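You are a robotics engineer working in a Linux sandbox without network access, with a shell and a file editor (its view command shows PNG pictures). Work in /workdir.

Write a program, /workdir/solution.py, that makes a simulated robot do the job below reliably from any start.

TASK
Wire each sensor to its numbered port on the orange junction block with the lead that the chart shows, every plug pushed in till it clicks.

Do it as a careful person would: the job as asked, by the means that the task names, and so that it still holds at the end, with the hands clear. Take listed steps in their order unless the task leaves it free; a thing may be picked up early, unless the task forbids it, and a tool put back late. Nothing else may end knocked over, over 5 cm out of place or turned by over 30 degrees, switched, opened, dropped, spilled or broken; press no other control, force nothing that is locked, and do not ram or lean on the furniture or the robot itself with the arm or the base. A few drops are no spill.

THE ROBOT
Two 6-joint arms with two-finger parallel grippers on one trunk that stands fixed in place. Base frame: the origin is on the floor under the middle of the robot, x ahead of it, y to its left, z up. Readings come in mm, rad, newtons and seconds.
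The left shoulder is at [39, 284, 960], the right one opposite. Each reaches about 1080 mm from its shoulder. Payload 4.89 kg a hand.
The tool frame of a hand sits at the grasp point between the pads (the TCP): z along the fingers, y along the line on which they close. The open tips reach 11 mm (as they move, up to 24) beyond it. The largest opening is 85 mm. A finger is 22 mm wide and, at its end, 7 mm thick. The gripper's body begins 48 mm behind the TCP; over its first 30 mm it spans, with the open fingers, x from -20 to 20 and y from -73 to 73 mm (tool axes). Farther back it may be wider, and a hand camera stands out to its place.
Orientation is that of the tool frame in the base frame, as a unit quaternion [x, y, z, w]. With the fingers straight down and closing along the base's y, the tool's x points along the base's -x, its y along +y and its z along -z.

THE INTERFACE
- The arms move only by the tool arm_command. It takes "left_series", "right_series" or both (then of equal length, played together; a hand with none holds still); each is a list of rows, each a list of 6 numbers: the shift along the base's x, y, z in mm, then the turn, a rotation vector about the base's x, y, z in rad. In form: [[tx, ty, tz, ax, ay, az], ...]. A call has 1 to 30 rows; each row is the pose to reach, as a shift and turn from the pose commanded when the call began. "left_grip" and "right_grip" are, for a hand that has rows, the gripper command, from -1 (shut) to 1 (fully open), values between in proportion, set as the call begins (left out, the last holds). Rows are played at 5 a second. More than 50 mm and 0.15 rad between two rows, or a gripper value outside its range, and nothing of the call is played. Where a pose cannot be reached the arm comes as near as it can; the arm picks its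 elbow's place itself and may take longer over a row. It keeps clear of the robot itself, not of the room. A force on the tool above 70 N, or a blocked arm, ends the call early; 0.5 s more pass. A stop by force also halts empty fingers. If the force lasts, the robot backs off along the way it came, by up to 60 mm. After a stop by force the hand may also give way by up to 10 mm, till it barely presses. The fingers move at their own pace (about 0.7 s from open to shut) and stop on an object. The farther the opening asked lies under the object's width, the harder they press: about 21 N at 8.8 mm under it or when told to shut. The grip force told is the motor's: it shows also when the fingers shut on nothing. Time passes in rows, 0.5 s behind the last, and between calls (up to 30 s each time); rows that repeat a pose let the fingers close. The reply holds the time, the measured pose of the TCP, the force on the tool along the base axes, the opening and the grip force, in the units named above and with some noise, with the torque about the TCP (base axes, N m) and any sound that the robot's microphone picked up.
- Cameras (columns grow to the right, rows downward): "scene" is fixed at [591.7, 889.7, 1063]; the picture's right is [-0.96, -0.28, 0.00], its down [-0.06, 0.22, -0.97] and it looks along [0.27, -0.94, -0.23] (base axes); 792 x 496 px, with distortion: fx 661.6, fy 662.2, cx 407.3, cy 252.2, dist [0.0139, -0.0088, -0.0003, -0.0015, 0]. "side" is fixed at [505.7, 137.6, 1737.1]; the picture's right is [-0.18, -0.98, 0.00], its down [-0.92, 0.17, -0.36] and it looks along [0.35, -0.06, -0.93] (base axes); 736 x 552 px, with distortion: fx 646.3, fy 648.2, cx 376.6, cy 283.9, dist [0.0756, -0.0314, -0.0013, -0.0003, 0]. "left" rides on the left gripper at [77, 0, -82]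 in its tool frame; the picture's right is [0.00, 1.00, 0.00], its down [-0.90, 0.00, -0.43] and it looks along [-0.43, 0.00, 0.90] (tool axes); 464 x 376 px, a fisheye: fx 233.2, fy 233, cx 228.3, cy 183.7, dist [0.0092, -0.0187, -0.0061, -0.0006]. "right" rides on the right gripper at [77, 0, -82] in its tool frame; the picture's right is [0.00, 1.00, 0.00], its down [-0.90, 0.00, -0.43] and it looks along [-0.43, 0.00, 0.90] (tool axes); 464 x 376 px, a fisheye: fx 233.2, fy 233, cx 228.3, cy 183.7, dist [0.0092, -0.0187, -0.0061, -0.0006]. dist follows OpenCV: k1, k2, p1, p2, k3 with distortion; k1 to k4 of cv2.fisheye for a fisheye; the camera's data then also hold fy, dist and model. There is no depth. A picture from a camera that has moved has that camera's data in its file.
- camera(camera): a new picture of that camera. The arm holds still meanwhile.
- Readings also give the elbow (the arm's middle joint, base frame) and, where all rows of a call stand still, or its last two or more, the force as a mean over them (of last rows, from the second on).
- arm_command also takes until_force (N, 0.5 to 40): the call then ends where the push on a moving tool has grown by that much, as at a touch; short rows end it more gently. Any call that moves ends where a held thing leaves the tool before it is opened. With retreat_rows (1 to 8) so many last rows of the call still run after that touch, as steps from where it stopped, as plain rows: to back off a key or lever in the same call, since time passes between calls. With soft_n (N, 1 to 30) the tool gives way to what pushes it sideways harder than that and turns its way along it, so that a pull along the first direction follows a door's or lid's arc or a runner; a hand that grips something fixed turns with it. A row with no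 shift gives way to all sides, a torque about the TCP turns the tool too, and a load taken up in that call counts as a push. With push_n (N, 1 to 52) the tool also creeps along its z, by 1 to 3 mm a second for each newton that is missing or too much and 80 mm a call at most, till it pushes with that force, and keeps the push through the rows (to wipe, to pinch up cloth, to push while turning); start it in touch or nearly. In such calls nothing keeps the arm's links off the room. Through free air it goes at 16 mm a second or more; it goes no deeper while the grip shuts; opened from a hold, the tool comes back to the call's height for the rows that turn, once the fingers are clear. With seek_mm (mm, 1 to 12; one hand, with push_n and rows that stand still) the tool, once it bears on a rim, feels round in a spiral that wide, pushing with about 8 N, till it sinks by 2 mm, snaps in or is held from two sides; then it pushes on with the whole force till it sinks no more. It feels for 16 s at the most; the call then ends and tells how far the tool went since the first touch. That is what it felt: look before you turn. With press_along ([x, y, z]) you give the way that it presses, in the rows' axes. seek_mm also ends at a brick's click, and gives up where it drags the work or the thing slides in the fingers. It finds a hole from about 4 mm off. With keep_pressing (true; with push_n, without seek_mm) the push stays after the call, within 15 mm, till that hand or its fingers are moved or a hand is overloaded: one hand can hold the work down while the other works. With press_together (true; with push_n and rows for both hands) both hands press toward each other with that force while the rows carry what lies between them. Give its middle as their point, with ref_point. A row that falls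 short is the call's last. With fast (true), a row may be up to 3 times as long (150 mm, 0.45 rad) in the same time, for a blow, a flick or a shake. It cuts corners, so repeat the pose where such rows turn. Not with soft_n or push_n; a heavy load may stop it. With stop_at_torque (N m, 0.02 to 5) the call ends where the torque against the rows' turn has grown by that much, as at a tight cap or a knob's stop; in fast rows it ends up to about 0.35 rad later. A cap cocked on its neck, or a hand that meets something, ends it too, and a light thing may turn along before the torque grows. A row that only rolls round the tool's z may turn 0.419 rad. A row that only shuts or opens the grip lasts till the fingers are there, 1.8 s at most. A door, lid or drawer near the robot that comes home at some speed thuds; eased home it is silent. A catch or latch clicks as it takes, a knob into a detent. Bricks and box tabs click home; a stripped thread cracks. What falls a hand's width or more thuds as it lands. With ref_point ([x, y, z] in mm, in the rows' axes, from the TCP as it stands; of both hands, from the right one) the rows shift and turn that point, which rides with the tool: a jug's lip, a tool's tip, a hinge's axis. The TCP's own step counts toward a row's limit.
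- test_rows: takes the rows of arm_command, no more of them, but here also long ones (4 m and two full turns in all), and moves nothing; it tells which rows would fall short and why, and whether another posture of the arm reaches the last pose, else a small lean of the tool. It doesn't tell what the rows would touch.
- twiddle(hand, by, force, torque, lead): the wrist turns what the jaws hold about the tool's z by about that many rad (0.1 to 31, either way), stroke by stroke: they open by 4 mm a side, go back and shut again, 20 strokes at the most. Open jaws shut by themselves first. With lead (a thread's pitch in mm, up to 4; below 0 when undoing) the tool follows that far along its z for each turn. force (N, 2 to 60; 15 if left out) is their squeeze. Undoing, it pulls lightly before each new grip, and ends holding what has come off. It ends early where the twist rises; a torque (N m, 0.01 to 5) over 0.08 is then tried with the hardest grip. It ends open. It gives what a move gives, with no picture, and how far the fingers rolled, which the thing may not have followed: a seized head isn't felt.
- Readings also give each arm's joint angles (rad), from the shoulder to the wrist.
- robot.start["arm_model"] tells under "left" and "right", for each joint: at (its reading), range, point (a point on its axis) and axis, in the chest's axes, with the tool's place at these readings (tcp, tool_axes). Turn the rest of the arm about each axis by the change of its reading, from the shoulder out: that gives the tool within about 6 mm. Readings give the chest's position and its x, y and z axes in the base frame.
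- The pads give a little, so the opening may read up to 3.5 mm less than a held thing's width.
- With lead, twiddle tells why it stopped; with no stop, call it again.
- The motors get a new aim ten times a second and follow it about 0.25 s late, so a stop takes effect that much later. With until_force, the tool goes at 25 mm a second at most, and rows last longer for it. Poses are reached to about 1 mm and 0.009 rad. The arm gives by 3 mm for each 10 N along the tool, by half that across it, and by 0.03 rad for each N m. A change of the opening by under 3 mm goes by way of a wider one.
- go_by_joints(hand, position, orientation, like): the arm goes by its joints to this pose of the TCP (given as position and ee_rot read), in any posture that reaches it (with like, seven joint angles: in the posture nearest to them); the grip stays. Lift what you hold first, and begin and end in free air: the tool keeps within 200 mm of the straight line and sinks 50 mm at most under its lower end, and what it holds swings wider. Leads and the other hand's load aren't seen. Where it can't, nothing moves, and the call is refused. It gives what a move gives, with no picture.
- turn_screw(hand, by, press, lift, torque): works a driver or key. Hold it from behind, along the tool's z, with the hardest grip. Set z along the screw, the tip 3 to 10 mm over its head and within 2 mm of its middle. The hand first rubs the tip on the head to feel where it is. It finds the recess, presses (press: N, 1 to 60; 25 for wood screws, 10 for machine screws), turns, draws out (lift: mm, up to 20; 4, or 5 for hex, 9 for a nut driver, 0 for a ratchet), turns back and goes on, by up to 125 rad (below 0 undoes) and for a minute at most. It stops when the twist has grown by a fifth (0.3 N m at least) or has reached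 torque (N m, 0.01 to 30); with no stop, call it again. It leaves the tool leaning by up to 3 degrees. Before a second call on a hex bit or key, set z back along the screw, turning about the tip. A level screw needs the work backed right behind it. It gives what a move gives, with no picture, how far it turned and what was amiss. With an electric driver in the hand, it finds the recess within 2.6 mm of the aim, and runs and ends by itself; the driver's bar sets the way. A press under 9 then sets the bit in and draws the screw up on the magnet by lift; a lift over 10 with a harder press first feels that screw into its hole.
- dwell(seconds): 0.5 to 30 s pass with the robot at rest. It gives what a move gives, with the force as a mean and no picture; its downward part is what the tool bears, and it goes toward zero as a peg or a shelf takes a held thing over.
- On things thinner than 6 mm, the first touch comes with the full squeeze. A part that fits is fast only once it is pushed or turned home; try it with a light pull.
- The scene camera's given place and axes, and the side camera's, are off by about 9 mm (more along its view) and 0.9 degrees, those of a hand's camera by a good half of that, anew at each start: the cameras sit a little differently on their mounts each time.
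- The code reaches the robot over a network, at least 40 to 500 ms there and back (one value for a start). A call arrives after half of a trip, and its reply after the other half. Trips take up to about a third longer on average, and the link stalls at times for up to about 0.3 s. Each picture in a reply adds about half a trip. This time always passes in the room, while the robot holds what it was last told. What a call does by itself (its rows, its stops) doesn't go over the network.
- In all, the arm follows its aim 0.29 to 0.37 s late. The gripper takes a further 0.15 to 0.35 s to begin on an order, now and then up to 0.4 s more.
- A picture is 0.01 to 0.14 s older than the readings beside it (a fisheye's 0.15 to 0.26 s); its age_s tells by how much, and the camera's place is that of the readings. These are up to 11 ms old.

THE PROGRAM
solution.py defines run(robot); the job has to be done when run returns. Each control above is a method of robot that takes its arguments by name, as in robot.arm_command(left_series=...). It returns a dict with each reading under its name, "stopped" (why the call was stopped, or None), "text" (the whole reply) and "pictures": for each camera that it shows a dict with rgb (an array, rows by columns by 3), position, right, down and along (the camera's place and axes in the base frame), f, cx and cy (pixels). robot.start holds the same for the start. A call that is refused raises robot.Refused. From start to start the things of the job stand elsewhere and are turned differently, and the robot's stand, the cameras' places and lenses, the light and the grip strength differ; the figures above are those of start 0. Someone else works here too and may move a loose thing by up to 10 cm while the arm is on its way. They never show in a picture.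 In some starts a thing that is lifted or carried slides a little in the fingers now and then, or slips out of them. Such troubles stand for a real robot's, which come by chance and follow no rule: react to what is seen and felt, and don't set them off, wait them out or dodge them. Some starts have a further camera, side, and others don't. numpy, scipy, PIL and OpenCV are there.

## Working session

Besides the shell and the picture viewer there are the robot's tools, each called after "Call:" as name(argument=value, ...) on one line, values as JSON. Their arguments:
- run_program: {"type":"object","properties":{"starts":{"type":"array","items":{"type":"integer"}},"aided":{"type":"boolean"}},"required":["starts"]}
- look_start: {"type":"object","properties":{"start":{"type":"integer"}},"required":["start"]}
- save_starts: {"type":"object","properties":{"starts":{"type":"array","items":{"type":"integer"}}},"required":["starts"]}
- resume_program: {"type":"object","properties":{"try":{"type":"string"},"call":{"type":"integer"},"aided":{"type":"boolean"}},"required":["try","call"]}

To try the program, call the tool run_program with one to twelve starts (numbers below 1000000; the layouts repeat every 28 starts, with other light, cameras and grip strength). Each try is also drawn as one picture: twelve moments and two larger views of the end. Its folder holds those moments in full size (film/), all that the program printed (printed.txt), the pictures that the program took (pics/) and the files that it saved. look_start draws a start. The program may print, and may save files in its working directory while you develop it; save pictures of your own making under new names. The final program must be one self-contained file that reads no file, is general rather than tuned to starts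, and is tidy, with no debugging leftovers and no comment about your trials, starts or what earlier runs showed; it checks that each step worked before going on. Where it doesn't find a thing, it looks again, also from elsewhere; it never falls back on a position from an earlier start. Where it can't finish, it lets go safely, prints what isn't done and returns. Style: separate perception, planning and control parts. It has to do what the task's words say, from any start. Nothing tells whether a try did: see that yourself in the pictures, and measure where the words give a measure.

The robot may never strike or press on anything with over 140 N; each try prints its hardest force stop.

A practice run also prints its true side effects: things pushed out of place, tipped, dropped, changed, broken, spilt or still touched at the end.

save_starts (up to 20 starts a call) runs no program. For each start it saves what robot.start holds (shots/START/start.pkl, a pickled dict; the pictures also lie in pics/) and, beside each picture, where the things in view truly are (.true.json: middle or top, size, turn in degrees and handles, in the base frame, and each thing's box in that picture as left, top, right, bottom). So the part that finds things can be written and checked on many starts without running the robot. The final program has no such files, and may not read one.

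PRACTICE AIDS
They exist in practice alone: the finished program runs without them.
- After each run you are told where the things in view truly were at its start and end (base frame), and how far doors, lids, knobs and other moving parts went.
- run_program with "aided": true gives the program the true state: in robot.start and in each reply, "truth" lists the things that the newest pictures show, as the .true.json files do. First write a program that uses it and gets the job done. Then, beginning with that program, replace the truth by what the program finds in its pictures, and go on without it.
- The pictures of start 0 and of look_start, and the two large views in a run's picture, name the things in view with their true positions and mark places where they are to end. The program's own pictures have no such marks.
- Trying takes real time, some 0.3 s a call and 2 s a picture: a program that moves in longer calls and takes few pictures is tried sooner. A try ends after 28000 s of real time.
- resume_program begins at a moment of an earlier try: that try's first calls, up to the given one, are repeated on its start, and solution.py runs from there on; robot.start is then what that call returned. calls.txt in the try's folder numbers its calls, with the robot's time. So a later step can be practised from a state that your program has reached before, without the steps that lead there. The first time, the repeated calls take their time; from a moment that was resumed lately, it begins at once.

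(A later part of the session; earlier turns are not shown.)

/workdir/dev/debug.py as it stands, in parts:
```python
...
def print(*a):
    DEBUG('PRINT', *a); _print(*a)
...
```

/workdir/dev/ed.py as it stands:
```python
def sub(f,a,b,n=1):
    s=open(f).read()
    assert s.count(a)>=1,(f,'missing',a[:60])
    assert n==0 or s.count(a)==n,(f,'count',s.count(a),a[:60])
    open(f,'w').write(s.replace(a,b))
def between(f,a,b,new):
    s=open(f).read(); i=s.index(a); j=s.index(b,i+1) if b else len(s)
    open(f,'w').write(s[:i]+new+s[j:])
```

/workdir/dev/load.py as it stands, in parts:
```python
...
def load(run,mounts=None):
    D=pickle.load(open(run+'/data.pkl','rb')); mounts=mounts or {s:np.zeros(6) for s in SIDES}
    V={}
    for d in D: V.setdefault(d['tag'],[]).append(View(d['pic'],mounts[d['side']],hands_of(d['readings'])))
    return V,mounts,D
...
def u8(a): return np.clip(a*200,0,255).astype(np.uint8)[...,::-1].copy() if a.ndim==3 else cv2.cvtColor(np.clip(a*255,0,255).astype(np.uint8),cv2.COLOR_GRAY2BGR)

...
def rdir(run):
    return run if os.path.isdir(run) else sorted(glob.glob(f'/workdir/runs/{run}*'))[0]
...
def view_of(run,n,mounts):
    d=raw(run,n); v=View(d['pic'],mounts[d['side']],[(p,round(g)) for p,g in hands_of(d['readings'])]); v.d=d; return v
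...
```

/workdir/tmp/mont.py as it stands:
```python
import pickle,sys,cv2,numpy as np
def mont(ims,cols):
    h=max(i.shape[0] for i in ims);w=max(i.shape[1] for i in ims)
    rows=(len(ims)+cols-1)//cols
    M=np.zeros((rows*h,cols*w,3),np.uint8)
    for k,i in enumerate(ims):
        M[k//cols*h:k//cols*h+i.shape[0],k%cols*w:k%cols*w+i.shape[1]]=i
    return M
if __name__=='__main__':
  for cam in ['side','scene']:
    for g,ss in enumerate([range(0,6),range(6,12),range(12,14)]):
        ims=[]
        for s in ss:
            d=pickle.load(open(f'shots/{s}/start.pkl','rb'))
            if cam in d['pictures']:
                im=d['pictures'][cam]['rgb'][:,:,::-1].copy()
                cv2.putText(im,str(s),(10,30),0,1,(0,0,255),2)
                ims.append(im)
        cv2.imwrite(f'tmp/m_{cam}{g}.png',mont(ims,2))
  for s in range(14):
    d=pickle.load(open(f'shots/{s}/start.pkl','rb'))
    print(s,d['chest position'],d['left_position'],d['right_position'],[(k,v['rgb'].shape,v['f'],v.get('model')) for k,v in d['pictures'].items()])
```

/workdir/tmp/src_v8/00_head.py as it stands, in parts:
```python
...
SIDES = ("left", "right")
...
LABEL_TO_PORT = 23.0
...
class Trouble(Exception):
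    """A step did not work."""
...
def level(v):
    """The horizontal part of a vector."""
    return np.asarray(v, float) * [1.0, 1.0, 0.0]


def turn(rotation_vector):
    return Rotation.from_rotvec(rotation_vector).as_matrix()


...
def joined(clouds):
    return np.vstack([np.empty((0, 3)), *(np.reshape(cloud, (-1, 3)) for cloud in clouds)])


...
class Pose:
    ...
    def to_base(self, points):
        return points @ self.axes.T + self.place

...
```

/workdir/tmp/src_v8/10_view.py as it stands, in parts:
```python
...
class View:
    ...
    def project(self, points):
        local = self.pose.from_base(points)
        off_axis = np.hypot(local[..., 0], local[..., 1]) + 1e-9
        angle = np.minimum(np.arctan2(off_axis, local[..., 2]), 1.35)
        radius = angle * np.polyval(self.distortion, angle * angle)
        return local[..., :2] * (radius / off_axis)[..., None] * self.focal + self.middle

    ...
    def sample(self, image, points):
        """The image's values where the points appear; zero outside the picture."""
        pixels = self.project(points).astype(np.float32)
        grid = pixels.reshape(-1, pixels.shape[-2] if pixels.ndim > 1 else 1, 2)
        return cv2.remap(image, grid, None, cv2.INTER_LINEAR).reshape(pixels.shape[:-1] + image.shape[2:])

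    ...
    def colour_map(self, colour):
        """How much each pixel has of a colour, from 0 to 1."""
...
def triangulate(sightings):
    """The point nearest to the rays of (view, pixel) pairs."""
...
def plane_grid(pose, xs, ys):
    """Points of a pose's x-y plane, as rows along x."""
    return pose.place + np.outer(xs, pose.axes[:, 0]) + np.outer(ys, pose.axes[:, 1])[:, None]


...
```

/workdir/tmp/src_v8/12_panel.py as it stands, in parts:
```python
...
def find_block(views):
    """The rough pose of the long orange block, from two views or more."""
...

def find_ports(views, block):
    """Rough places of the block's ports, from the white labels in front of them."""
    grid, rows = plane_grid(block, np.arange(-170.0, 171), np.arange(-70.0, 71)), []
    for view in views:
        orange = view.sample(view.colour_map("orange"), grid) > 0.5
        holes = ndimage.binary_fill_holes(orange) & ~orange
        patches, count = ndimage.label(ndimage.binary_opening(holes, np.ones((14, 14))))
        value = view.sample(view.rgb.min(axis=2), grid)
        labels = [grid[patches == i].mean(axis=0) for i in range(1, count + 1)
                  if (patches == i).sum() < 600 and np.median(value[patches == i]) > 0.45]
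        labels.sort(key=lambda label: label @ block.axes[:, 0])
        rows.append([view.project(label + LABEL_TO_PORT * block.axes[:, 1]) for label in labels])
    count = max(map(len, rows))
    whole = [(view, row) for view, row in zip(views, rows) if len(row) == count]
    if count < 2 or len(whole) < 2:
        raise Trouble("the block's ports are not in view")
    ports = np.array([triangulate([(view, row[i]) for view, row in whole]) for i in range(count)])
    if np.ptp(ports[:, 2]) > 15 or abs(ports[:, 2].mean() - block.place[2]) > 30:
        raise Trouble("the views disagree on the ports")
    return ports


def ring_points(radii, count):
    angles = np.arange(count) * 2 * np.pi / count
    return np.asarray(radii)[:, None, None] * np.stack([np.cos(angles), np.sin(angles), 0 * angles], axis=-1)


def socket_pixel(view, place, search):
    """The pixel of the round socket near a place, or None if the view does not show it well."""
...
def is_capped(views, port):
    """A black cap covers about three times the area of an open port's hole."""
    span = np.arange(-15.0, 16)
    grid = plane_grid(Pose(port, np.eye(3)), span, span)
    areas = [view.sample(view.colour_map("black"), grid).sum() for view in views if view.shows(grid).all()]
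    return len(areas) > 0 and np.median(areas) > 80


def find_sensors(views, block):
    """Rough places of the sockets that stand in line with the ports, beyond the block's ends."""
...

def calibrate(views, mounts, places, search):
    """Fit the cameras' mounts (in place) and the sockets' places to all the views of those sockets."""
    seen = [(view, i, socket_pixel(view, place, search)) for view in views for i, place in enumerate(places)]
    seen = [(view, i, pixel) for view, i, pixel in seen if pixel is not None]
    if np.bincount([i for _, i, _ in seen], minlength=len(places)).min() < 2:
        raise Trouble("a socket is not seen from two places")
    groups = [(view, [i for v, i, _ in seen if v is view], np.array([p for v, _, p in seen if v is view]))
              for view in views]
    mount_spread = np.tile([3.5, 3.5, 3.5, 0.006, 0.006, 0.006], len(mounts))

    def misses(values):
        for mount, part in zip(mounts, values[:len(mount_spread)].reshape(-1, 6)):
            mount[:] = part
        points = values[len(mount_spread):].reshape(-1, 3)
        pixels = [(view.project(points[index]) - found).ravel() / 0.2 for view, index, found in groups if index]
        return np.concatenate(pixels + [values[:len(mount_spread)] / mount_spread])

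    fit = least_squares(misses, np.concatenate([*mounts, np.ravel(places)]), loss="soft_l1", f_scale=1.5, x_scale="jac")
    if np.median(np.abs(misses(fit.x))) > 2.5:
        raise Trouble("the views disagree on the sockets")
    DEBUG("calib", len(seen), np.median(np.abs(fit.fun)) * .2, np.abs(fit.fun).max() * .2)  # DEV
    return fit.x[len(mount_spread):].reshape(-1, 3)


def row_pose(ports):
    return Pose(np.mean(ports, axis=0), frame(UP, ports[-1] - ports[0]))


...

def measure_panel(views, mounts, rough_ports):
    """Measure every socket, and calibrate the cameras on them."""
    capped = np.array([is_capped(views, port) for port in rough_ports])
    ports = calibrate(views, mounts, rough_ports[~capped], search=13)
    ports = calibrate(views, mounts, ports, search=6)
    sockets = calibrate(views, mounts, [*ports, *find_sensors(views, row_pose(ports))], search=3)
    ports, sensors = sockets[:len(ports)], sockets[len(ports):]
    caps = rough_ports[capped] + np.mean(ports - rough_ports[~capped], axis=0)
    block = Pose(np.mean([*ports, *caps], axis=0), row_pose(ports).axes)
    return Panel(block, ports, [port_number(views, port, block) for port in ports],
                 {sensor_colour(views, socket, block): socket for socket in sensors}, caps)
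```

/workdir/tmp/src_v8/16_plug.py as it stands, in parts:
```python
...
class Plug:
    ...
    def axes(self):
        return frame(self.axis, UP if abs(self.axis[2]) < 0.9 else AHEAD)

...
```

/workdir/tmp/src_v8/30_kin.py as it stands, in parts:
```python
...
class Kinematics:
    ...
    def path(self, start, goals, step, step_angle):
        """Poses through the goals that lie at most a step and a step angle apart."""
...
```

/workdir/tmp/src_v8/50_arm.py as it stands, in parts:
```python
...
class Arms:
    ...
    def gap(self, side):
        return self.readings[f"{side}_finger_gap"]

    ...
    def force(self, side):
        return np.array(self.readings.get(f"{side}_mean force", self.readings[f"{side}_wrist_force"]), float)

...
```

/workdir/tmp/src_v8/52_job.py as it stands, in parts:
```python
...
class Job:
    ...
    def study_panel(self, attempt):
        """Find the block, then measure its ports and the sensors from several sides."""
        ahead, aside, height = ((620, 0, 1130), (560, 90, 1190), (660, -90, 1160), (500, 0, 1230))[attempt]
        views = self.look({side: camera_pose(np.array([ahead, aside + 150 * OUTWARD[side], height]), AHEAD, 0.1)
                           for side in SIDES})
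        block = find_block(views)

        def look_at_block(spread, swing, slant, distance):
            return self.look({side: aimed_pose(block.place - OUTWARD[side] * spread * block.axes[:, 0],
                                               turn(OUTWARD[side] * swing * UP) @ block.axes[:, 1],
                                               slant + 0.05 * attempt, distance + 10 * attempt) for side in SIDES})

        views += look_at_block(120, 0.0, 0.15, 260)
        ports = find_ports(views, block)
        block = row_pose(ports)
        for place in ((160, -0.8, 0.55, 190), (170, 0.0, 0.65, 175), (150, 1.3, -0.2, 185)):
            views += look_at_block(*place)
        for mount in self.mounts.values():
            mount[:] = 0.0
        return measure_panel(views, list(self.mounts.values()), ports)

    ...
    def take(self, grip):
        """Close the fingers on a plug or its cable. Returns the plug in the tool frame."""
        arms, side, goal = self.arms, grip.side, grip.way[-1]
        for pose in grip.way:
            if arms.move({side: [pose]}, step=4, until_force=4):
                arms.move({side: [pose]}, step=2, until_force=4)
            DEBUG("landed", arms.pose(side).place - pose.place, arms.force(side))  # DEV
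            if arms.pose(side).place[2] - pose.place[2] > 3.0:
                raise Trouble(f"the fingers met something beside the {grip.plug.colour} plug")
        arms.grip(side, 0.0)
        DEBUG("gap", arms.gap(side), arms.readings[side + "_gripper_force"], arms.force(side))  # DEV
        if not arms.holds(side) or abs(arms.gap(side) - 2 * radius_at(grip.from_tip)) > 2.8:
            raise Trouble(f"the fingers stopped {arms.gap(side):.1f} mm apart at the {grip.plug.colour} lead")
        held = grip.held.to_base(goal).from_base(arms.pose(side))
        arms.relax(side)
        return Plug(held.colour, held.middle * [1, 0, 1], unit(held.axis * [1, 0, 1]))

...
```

```bash
cd /workdir && python3 - <<'E'
exec(open('dev/ed.py').read())
import inspect
print(open('dev/ed.py').read())
E
python3 - <<'E'
import re
f='/workdir/src/12_panel.py'; s=open(f).read()
s=s.replace("if np.ptp(ports[:, 2]) > 15 or abs(ports[:, 2].mean() - block.place[2]) > 30:","if np.abs(ports[:, 2] - block.place[2]).max() > 35:")
open(f,'w').write(s)
f='/workdir/src/52_job.py'; s=open(f).read()
a='''        DEBUG("gap", arms.gap(side), arms.readings[side + "_gripper_force"], arms.force(side))  # DEV
'''
assert a in s
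s=s.replace(a,a+"        arms.tugged |= np.linalg.norm(level(arms.force(side))) > 3.0\n")
open(f,'w').write(s)
E
cat > tmp/rob.py <<'E'
import os
os.environ['OMP_NUM_THREADS']='1'; os.environ['OPENBLAS_NUM_THREADS']='1'
exec(open('/workdir/dev/load.py').read())
def DEBUG(*a): pass
from multiprocessing import Pool
K=float(sys.argv[1])
def one(a):
    run,seed=a
    rng=np.random.default_rng(seed)
    S=pickle.load(open(sorted(glob.glob(run+'/s[0-9]*.pkl'))[0],'rb'))
    ns=sorted(int(os.path.basename(f)[1:-4]) for f in glob.glob(run+'/v*.pkl'))
    ns=ns[8:18] if run.endswith('028_start71') else ns[:10]
    mounts={s:np.zeros(6) for s in SIDES}
    new={s:K*rng.normal(size=6)*[3.2,3.2,6,.007,.007,.007] for s in SIDES}
    views=[view_of(run,n,mounts) for n in ns]
    for v in views:
        m=S['mounts'][v.d['side']]; t=Pose(v.given.to_base(m[:3]),v.given.axes@turn(m[3:])); m=new[v.d['side']]
        ax=t.axes@turn(m[3:]).T; v.given=Pose(t.place-ax@m[:3],ax)
    try:
        block=find_block(views[:2]); ports=find_ports(views[:4],block); P=measure_panel(views,list(mounts.values()),ports)
        _,p0,s0,c0=S['panel']
        if len(p0)!=len(P.ports) or set(s0)!=set(P.sensors): res='WRONG %d %s'%(len(P.ports),list(P.sensors))
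        else:
            e=max(np.abs(P.ports-p0).max(),max(np.abs(P.sensors[k]-s0[k]).max() for k in s0)); res='ok' if e<0.8 else 'ERR %.1f'%e
    except Trouble as t: res=str(t)
    if res!='ok': print(os.path.basename(run),seed,res,*[np.append(m[:3],m[3:]*1000).round(0) for m in new.values()],flush=True)
    return res
if __name__=='__main__':
    runs=sorted(glob.glob('/workdir/runs/02[38]_*'))
    with Pool(2) as P: R=P.map(one,[(r,i*10+k) for i,r in enumerate(runs) for k in range(int(sys.argv[2]))],chunksize=1)
    print(R.count('ok'),len(R))
E
time timeout 560 python3 tmp/rob.py 1.7 3
```

```text
def sub(f,a,b,n=1):
    s=open(f).read()
    assert s.count(a)>=1,(f,'missing',a[:60])
    assert n==0 or s.count(a)==n,(f,'count',s.count(a),a[:60])
    open(f,'w').write(s.replace(a,b))
def between(f,a,b,new):
    s=open(f).read(); i=s.index(a); j=s.index(b,i+1) if b else len(s)
    open(f,'w').write(s[:i]+new+s[j:])

023_start64 82 WRONG 5 [] [  9.   6.  11. -12.  -7.  -9.] [ -9.  -2.   9.   2.  -3. -18.]
028_start55 160 a socket is not seen from two places [ -7.   2. -10.   2.  -2. -27.] [ 9. -1.  8.  4.  7. -2.]
028_start81 201 WRONG 5 ['grey', 'yellow'] [ 10.  -3. -21. -10.  21.   3.] [-2.  1.  3. 12.  1. 16.]
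028_start82 211 WRONG 5 [] [ -7.  -0. -11.   4.   7. -21.] [  5.   6. -24.  -2.   5.   3.]
68 72
real	1m16.863s
user	2m23.142s
sys	0m7.837s
```

```bash
cd /workdir && cat > tmp/rob2.py <<'E'
import sys
sys.argv=['x','1.7']
exec(open('/workdir/tmp/rob.py').read().split("if __name__")[0])
def DEBUG(*a): print(*[np.round(x,2) if isinstance(x,(float,np.ndarray,np.floating)) else x for x in a])
_c=calibrate
def calibrate(views,mounts,places,search):
    print([sum(socket_pixel(v,p,search) is not None for p in places) for v in views])
    r=_c(views,mounts,places,search); print([np.append(m[:3],m[3:]*1000).round(0) for m in mounts]); print(r.round(0).tolist()); return r
for r,s in (('023_start64',82),('028_start55',160),('028_start81',201),('028_start82',211)):
    one((rdir(r),s)); print()
E
python3 tmp/rob2.py
```

```text
[0, 5, 5, 5, 1, 0, 0, 1, 1, 0]
calib 18 0.14 4.03
[array([ 22., -16.,  33., -53., -47.,   8.]), array([ -2., -18.,  -2., -11.,  14.,   8.])]
[[787.0, 37.0, 797.0], [788.0, 2.0, 793.0], [788.0, -36.0, 785.0], [788.0, -75.0, 781.0], [788.0, -156.0, 774.0]]
[5, 5, 5, 5, 2, 0, 0, 1, 2, 0]
calib 25 0.36 3.01
[array([ 21., -21.,  34., -70., -39.,  18.]), array([  0., -21.,  -3., -14.,  13.,  11.])]
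[[786.0, 38.0, 798.0], [786.0, 3.0, 794.0], [787.0, -34.0, 786.0], [787.0, -73.0, 782.0], [786.0, -155.0, 773.0]]
[3, 5, 5, 5, 1, 0, 0, 1, 2, 0]
calib 22 0.22 3.15
[array([ 20., -14.,  32., -47., -33.,   0.]), array([ -1., -15.,  -0., -10.,  13.,   0.])]
[[788.0, 37.0, 803.0], [790.0, 2.0, 791.0], [790.0, -36.0, 785.0], [791.0, -75.0, 782.0], [791.0, -156.0, 774.0]]
023_start64 82 WRONG 5 [] [  9.   6.  11. -12.  -7.  -9.] [ -9.  -2.   9.   2.  -3. -18.]

[6, 5, 5, 5, 1, 0, 4, 0, 0, 0]
028_start55 160 a socket is not seen from two places [ -7.   2. -10.   2.  -2. -27.] [ 9. -1.  8.  4.  7. -2.]

[5, 5, 5, 5, 1, 1, 1, 1, 0, 2]
calib 26 0.36 4.64
[array([ -4., -33.,  17., -45.,  54., -58.]), array([  7., -12.,   8., -30.,  -0., -50.])]
[[784.0, 172.0, 781.0], [786.0, 136.0, 780.0], [791.0, 103.0, 771.0], [796.0, 67.0, 766.0], [801.0, -12.0, 763.0]]
[5, 5, 5, 5, 1, 1, 0, 2, 0, 2]
calib 26 0.29 7.71
[array([  5., -22.,  -3., -35.,  39., -35.]), array([  3.,  -4.,   3.,  -5.,   2., -17.])]
[[788.0, 170.0, 791.0], [793.0, 140.0, 779.0], [795.0, 103.0, 776.0], [798.0, 64.0, 773.0], [801.0, -15.0, 772.0]]
[4, 7, 4, 7, 1, 3, 0, 4, 0, 4]
calib 34 0.08 2.92
[array([ 16.,  -3., -20.,  -5.,  13.,   1.]), array([-1., -0.,  4.,  9.,  1., 13.])]
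[[795.0, 162.0, 799.0], [801.0, 141.0, 777.0], [801.0, 101.0, 777.0], [801.0, 61.0, 778.0], [801.0, -20.0, 778.0], [801.0, -225.0, 779.0], [801.0, -160.0, 778.0]]
028_start81 201 WRONG 5 ['grey', 'yellow'] [ 10.  -3. -21. -10.  21.   3.] [-2.  1.  3. 12.  1. 16.]

[5, 5, 5, 5, 2, 1, 0, 2, 0, 2]
calib 27 0.35 3.83
[array([ -2.,  31., -37.,  10.,  -3.,  71.]), array([  4.,   9., -22.,  12., -21.,  73.])]
[[773.0, 133.0, 771.0], [770.0, 91.0, 771.0], [765.0, 48.0, 775.0], [757.0, 4.0, 787.0], [751.0, -75.0, 789.0]]
[5, 5, 5, 5, 2, 1, 0, 2, 0, 2]
calib 27 0.34 4.05
[array([ -2.,  31., -39.,  10.,  -1.,  71.]), array([  4.,  10., -23.,  12., -21.,  73.])]
[[773.0, 134.0, 772.0], [770.0, 92.0, 772.0], [765.0, 48.0, 776.0], [757.0, 4.0, 788.0], [751.0, -75.0, 789.0]]
[5, 5, 3, 5, 2, 1, 0, 2, 0, 2]
calib 25 0.29 4.77
[array([ -9.,  27., -49.,   7.,  22.,  53.]), array([  3.,  10., -25.,  13., -18.,  64.])]
[[769.0, 133.0, 774.0], [767.0, 93.0, 772.0], [763.0, 49.0, 776.0], [755.0, 2.0, 792.0], [750.0, -75.0, 790.0]]
028_start82 211 WRONG 5 [] [ -7.  -0. -11.   4.   7. -21.] [  5.   6. -24.  -2.   5.   3.]
```

```bash
cd /workdir && python3 - <<'E'
exec(open('dev/ed.py').read())
f='src/12_panel.py'
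sub(f,"""    ports = calibrate(views, mounts, rough_ports[~capped], search=13)
    ports = calibrate(views, mounts, ports, search=6)
""","""    ports = calibrate(views, mounts, rough_ports[~capped], search=21)
    ports = calibrate(views, mounts, ports, search=10)
    if np.ptp(ports[:, 2]) > 5:
        raise Trouble("the ports do not come out level")
""")
E
time timeout 560 python3 tmp/rob.py 1.7 8
```

```text
023_start56 3 the ports do not come out level [ 11. -14.   4.  -7.  -5.  -3.] [-11.  -1.  -9.  40.   3.  -4.]
023_start56 6 the ports do not come out level [  6.  10. -26.  -2.  12.  16.] [  4.   8.   3.   7.   2. -13.]
023_start59 35 the ports do not come out level [-6.  4. 12.  9. 17.  0.] [ -8.  -0.   5.   5.  -7. -25.]
023_start59 37 the ports do not come out level [  5.  -2. -13.   8.  11.   6.] [-14.  -8.   6.  18. -18.  12.]
023_start61 55 the ports do not come out level [  5. -16.  -3.  17. -15.   1.] [ 8. -6.  8. 23.  5. 19.]
023_start62 60 the views disagree on the sockets [ -6.  -2.   8. -15. -15.  13.] [ 6.  9. -2. 11.  6.  3.]
023_start62 65 the views disagree on the sockets [ -6.   1.  13. -19.  -8.  -9.] [  0.   1. -13.   3.   8.  22.]
023_start64 84 a socket is not seen from two places [ -8.  -2. -24.  12. -14.  -2.] [ 3.  1. -9. 14. -2. -6.]
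023_start67 115 WRONG 5 ['yellow', 'red', 'grey'] [  6. -11.  -7.  11.   0. -11.] [  0.  -1.  -7. -11.   4.  -6.]
028_start105 137 the views disagree on the sockets [ -5.  -4.  -6.   0.  -7. -12.] [  1.  -4. -20.  23.  19. -12.]
028_start55 160 WRONG 6 ['red', 'black', 'yellow', 'grey', 'orange'] [ -7.   2. -10.   2.  -2. -27.] [ 9. -1.  8.  4.  7. -2.]
028_start55 164 WRONG 5 ['red', 'yellow', 'black'] [  7.   4. -18.  10.   7. -14.] [ -2.  -2.  21. -12.  -8. -17.]
028_start55 165 the ports do not come out level [10.  3.  1. -9. 15. -6.] [-10.  -3. -23.   9.  -1.  19.]
028_start71 175 WRONG 6 ['grey', 'yellow', 'red', 'orange', 'black'] [ 4.  1. 13. -5. 30.  5.] [ -5.   4.  -0. -13. -16.   2.]
028_start73 183 WRONG 6 ['orange', 'red', 'yellow', 'grey', 'black'] [  7.   2.  10.  16.  -4. -23.] [-11.   9.  -9.   2.   9. -13.]
028_start81 201 the ports do not come out level [ 10.  -3. -21. -10.  21.   3.] [-2.  1.  3. 12.  1. 16.]
028_start81 202 the ports do not come out level [ 10.  -4. -11.  -5. -14.  18.] [  5.   3.  14.  -7. -16.   4.]
028_start81 204 a socket is not seen from two places [  5.   1.  23.  13.   1. -10.] [ -4.   2. -20.   1. -16. -10.]
028_start99 234 the ports do not come out level [ 3.  3.  5.  7. -0.  2.] [ -8.  -4.   9.   5. -34.  24.]
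173 192
real	4m59.811s
user	9m19.202s
sys	0m34.121s
```

```bash
cd /workdir && cat > tmp/lab.py <<'E'
exec(open('/workdir/dev/load.py').read())
ims=[]
for run in sorted(glob.glob('/workdir/runs/02[38]*')):
    ns=sorted(int(os.path.basename(f)[1:-4]) for f in glob.glob(run+'/v*.pkl'))
    ns=ns[8:18] if run.endswith('028_start71') else ns[:10]
    mounts={s:np.zeros(6) for s in SIDES}
    views=[view_of(run,n,mounts) for n in ns]
    block=row_pose(find_ports(views[:4],find_block(views[:2])))
    grid, rows = plane_grid(block, np.arange(-170.0, 171), np.arange(-80.0, 61)), []
    for view in views:
        orange = view.sample(view.colour_map("orange"), grid) > 0.5
        holes = ndimage.binary_fill_holes(orange) & ~orange
        patches, count = ndimage.label(ndimage.binary_opening(holes, np.ones((14, 14))))
        value = view.sample(view.rgb.min(axis=2), grid)
        labels = [grid[patches == i].mean(axis=0) for i in range(1, count + 1)
                  if (patches == i).sum() < 600 and np.median(value[patches == i]) > 0.45]
        rows.append(len(labels))
        if run.endswith('028_start71') or run.endswith('028_start102'):
            im=u8(view.sample(view.rgb,grid)); 
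            e=(patches>0)&~ndimage.binary_erosion(patches>0); im[e]=(0,255,0)
            ims.append(im[::-1])
    print(os.path.basename(run),rows)
cv2.imwrite('/workdir/tmp/a.png',np.vstack([np.hstack(ims[4*a:4*a+4]) for a in range(5)]))
E
python3 tmp/lab.py
```

```text
023_start56 [6, 6, 6, 6, 3, 6, 4, 5, 3, 3]
023_start57 [6, 6, 6, 6, 6, 5, 5, 5, 3, 3]
023_start58 [6, 6, 6, 6, 6, 6, 4, 5, 3, 3]
023_start59 [6, 6, 6, 6, 6, 6, 4, 5, 3, 3]
023_start60 [6, 6, 6, 6, 6, 3, 4, 5, 3, 3]
023_start61 [6, 6, 6, 6, 6, 6, 4, 5, 3, 2]
023_start62 [6, 6, 6, 6, 6, 6, 4, 5, 3, 2]
023_start63 [6, 6, 6, 6, 6, 6, 4, 5, 3, 3]
023_start64 [6, 6, 6, 6, 6, 6, 4, 5, 3, 2]
023_start65 [6, 6, 6, 6, 6, 6, 4, 5, 3, 3]
023_start66 [6, 6, 6, 6, 6, 6, 4, 5, 3, 3]
023_start67 [6, 6, 6, 6, 6, 6, 4, 4, 2, 2]
028_start102 [6, 6, 6, 6, 6, 6, 4, 5, 3, 2]
028_start105 [6, 6, 6, 6, 6, 6, 4, 5, 3, 2]
028_start133 [6, 6, 6, 6, 6, 6, 4, 5, 3, 2]
028_start54 [6, 6, 6, 6, 3, 6, 5, 5, 3, 3]
028_start55 [6, 6, 6, 6, 6, 6, 4, 5, 3, 3]
028_start71 [6, 6, 6, 6, 6, 6, 5, 6, 2, 3]
028_start73 [6, 6, 6, 6, 5, 6, 4, 5, 4, 2]
028_start74 [6, 6, 6, 6, 6, 6, 4, 5, 3, 2]
028_start81 [6, 6, 6, 6, 6, 6, 4, 5, 3, 2]
028_start82 [6, 6, 6, 6, 6, 6, 4, 5, 3, 3]
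028_start83 [6, 6, 6, 6, 6, 6, 4, 4, 3, 2]
028_start99 [6, 6, 6, 6, 4, 6, 5, 5, 3, 3]
```

View /workdir/tmp/a.png

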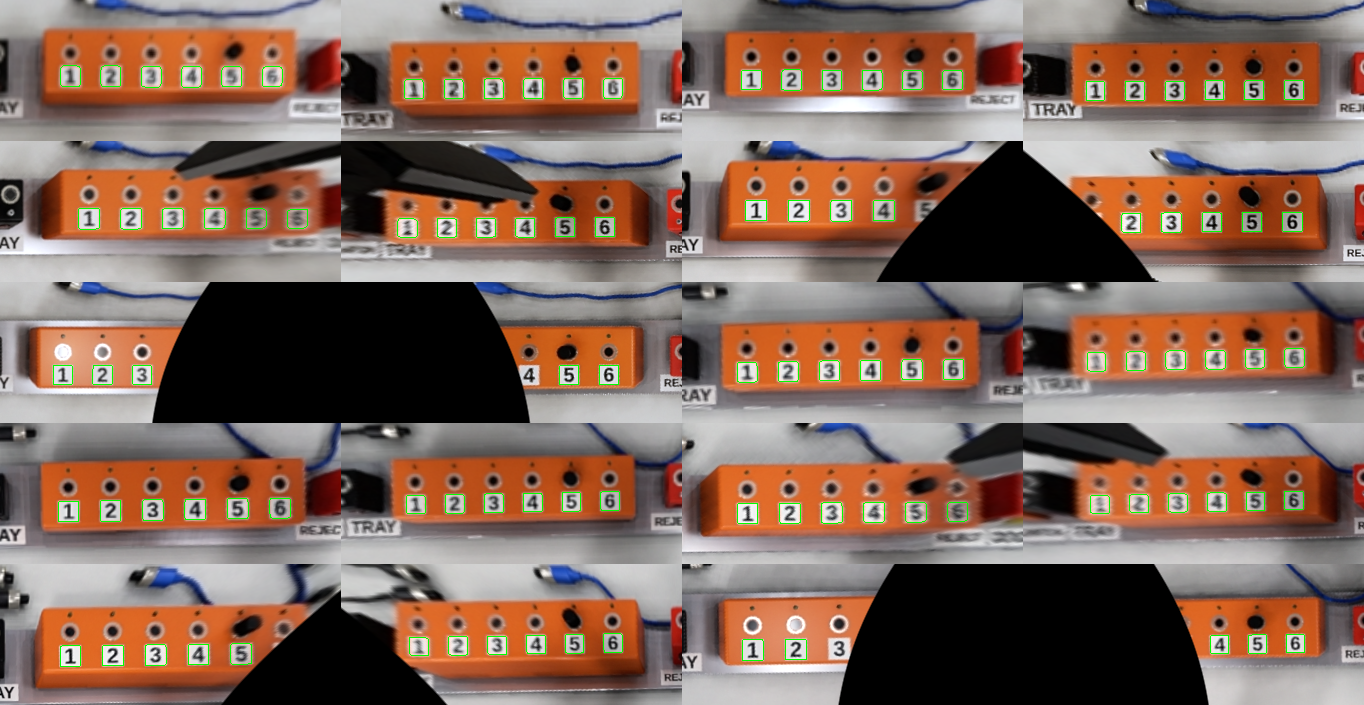

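```bash
cd /workdir && python3 - <<'E'
exec(open('dev/ed.py').read())
f='src/12_panel.py'
between(f,"def find_ports(","def ring_points(",'''def fit_mounts(sightings, mounts, places, noise):
    """Fit the cameras' mounts (in place) and some places to sightings: a view, the places' indices, their pixels."""
    mount_spread = np.tile([3.5, 3.5, 5.0, 0.006, 0.006, 0.006], len(mounts))

    def misses(values):
        for mount, part in zip(mounts, values[:len(mount_spread)].reshape(-1, 6)):
            mount[:] = part
        points = values[len(mount_spread):].reshape(-1, 3)
        pixels = [(view.project(points[index]) - found).ravel() / noise for view, index, found in sightings if index]
        return np.concatenate(pixels + [values[:len(mount_spread)] / mount_spread])

    fit = least_squares(misses, np.concatenate([*mounts, np.ravel(places)]), loss="soft_l1", f_scale=1.5, x_scale="jac")
    DEBUG("calib", len(fit.fun), np.median(np.abs(fit.fun)) * noise, np.abs(fit.fun).max() * noise)  # DEV
    if np.median(np.abs(misses(fit.x))) > 2.5:
        raise Trouble("the views disagree on the panel")
    return fit.x[len(mount_spread):].reshape(-1, 3)


def label_pixels(view, block):
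    """The pixels of the white labels in front of the ports, from left to right."""
    grid = plane_grid(block, np.arange(-170.0, 171), np.arange(-80.0, 71))
    orange = view.sample(view.colour_map("orange"), grid) > 0.5
    holes = ndimage.binary_fill_holes(orange) & ~orange
    patches, count = ndimage.label(ndimage.binary_opening(holes, np.ones((14, 14))))
    value = view.sample(view.rgb.min(axis=2), grid)
    labels = [grid[patches == i].mean(axis=0) for i in range(1, count + 1)
              if (patches == i).sum() < 600 and np.median(value[patches == i]) > 0.45]
    return view.project(joined(sorted(labels, key=lambda label: label @ block.axes[:, 0])))


def find_ports(views, mounts, block):
    """Rough places of the block's ports, from their labels. The cameras are roughly calibrated on those."""
    rows = [label_pixels(view, block) for view in views]
    indices = range(max(map(len, rows)))
    whole = [(view, indices, row) for view, row in zip(views, rows) if len(row) == len(indices)]
    if len(indices) < 2 or len(whole) < 2:
        raise Trouble("the block's ports are not in view")
    labels = fit_mounts(whole, mounts, [triangulate([(view, row[i]) for view, _, row in whole]) for i in indices], 0.5)
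    if np.abs(labels[:, 2] - block.place[2]).max() > 40:
        raise Trouble("the views disagree on the ports")
    return labels + LABEL_TO_PORT * row_pose(labels).axes[:, 1]


''')
between(f,"def calibrate(","def row_pose(",'''def calibrate(views, mounts, places, search):
    """Fit the cameras' mounts (in place) and the sockets' places to all the views of those sockets."""
    seen = [(view, i, socket_pixel(view, place, search)) for view in views for i, place in enumerate(places)]
    seen = [(view, i, pixel) for view, i, pixel in seen if pixel is not None]
    if np.bincount([i for _, i, _ in seen], minlength=len(places)).min() < 2:
        raise Trouble("a socket is not seen from two places")
    sightings = [(view, [i for v, i, _ in seen if v is view], np.array([p for v, _, p in seen if v is view]))
                 for view in views]
    return fit_mounts(sightings, mounts, places, 0.2)


''')
between(f,"def measure_panel(","    ports, sensors = sockets",'''def measure_panel(views, mounts, rough_block):
    """Measure every socket, and calibrate the cameras on them."""
    rough_ports = find_ports(views, mounts, rough_block)
    capped = np.array([is_capped(views, port) for port in rough_ports])
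    ports = calibrate(views, mounts, rough_ports[~capped], search=13)
    ports = calibrate(views, mounts, ports, search=6)
    if np.ptp(ports[:, 2]) > 8:
        raise Trouble("the ports do not come out level")
    sockets = calibrate(views, mounts, [*ports, *find_sensors(views, row_pose(ports))], search=3)
''')
f='src/52_job.py'
sub(f,'''        ahead, aside, height = ((620''','''        for mount in self.mounts.values():
            mount[:] = 0.0
        ahead, aside, height = ((620''')
sub(f,'''        ports = find_ports(views, block)
        block = row_pose(ports)
''','''        block = row_pose(find_ports(views, list(self.mounts.values()), block))
''')
sub(f,'''        for mount in self.mounts.values():
            mount[:] = 0.0
        return measure_panel(views, list(self.mounts.values()), ports)''','''        return measure_panel(views, list(self.mounts.values()), block)''')
sub('tmp/rob.py',"ports=find_ports(views[:4],block); P=measure_panel(views,list(mounts.values()),ports)","block=row_pose(find_ports(views[:4],list(mounts.values()),block)); P=measure_panel(views,list(mounts.values()),block)")
E
time timeout 560 python3 tmp/rob.py 1.7 8
```

```text
028_start74 197 the views disagree on the ports [  2.   2.   7. -14.   8.  -1.] [-10.   2.  -1.   0. -21.   5.]
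191 192
real	4m14.655s
user	8m3.288s
sys	0m20.414s
```

```bash
cd /workdir && sed -i 's/if np.abs(labels\[:, 2\] - block.place\[2\]).max() > 40:/if np.abs(labels[:, 2] - block.place[2]).max() > 60:/' src/12_panel.py && rm -rf tmp/src_v9 && cp -r src tmp/src_v9 && sh dev/build.sh final && cp solution.py tmp/solution_v9_final.py && grep -n -i "debug\|# DEV\|pickle\|truth\|open(" solution.py; awk 'length>120' solution.py; wc -l solution.py; python3 -m pyflakes solution.py 2>&1 | head; cat dev/fake.py | head -40; df -h /workdir | tail -1
```

```text
2135 solution.py
python3.13: No module named pyflakes
# usage: fake.py RUN:n ...   smoke test: does the next step of a recorded survey with a mock robot
exec(open('/workdir/dev/load.py').read())
import builtins,traceback
os.makedirs('/tmp/fk',exist_ok=True); os.chdir('/tmp/fk')
for f in glob.glob('/tmp/fk/*'): os.remove(f)
exec(open('/workdir/dev/debug.py').read())
class Fake:
    class Refused(Exception): pass
    def __init__(s,run,n):
        s.start=pickle.load(open('/workdir/shots/0/start.pkl','rb')); s.r={k:v for k,v in s.start.items() if k!='pictures'}; s.run=run; s.rows=0
        ks=[int(f[-7:-4]) for f in sorted(glob.glob(rdir(run)+'/v*.pkl'))]
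        s.P={k:pickle.load(open(f'{rdir(run)}/v{k:03d}.pkl','rb')) for k in ks if n-16<=k<=n+int(os.environ.get('W',22))}; s.stop=int(os.environ.get('STOP',0)); s.n=0; s.gap=14.4
    def camera(s,camera):
        P=Pose(np.array(s.r[camera+'_position']),Rotation.from_quat(s.r[camera+'_ee_rot']).as_matrix()).to_base(CAMERA_PLACE)
        k=min((k for k in s.P if s.P[k]['side']==camera),key=lambda k:np.linalg.norm(s.P[k]['pic']['position']-P)+k*0.01)
        d=raw(s.run,k); return dict(pictures={camera:d['pic']},truth=d['truth'])
    def arm_command(s,**o):
        r=s.r=dict(s.r); r['stopped']=None; r['heard']=None; s.n+=1
        for side in SIDES:
            if side+'_series' in o:
                R=np.array(o[side+'_series']); assert 1<=len(R)<=30 and np.isfinite(R).all(); D=np.diff(np.vstack([np.zeros(6),R]),axis=0)
                if np.linalg.norm(D[:,:3],axis=1).max()>50 or (Rotation.from_rotvec(R[:,3:])*Rotation.from_rotvec(R[:,3:]-D[:,3:]).inv()).magnitude().max()>.15: raise s.Refused('long row')
                r[side+'_position']=r[side+'_position']+R[-1,:3]; r[side+'_ee_rot']=(Rotation.from_rotvec(R[-1,3:])*Rotation.from_quat(r[side+'_ee_rot'])).as_quat(); n=len(R)
                if side+'_grip' in o: r[side+'_finger_gap']=max(s.gap,(o[side+'_grip']+1)*42.5); r[side+'_gripper_force']=20*(o[side+'_grip']<-.9)
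        r['clock']+=n*.2+.8
        if 'push_n' in o: r['heard']='snap'
        if s.stop and o.get('until_force',9)<3 and s.n%s.stop==0: r['stopped']='touch'
        return r
for a in sys.argv[1:]:
    name,n=a.split(':'); B,V,S=bench_of(name,int(n)); R=Fake(name,int(n)); j=Job(R); DEBUG_START(j); j.bench=B; j.mounts=S['mounts']
    t=time.time(); j.survey(); s=next_step(B,j.arms.kinematics,j.efforts)
    if s: DEBUG_STEP(j,s); R.gap=14.4 if s.grip.from_tip<45 else 3.6; j.do(s)
    j.shed('right'); j.stand_back()
    DEBUG('done',a,time.time()-t)
os.system("grep -E 'STEP|PRINT|done|TUG|close' log.txt | cut -c1-140")
/dev/vda        252G  6.1G   76G   8% /
```

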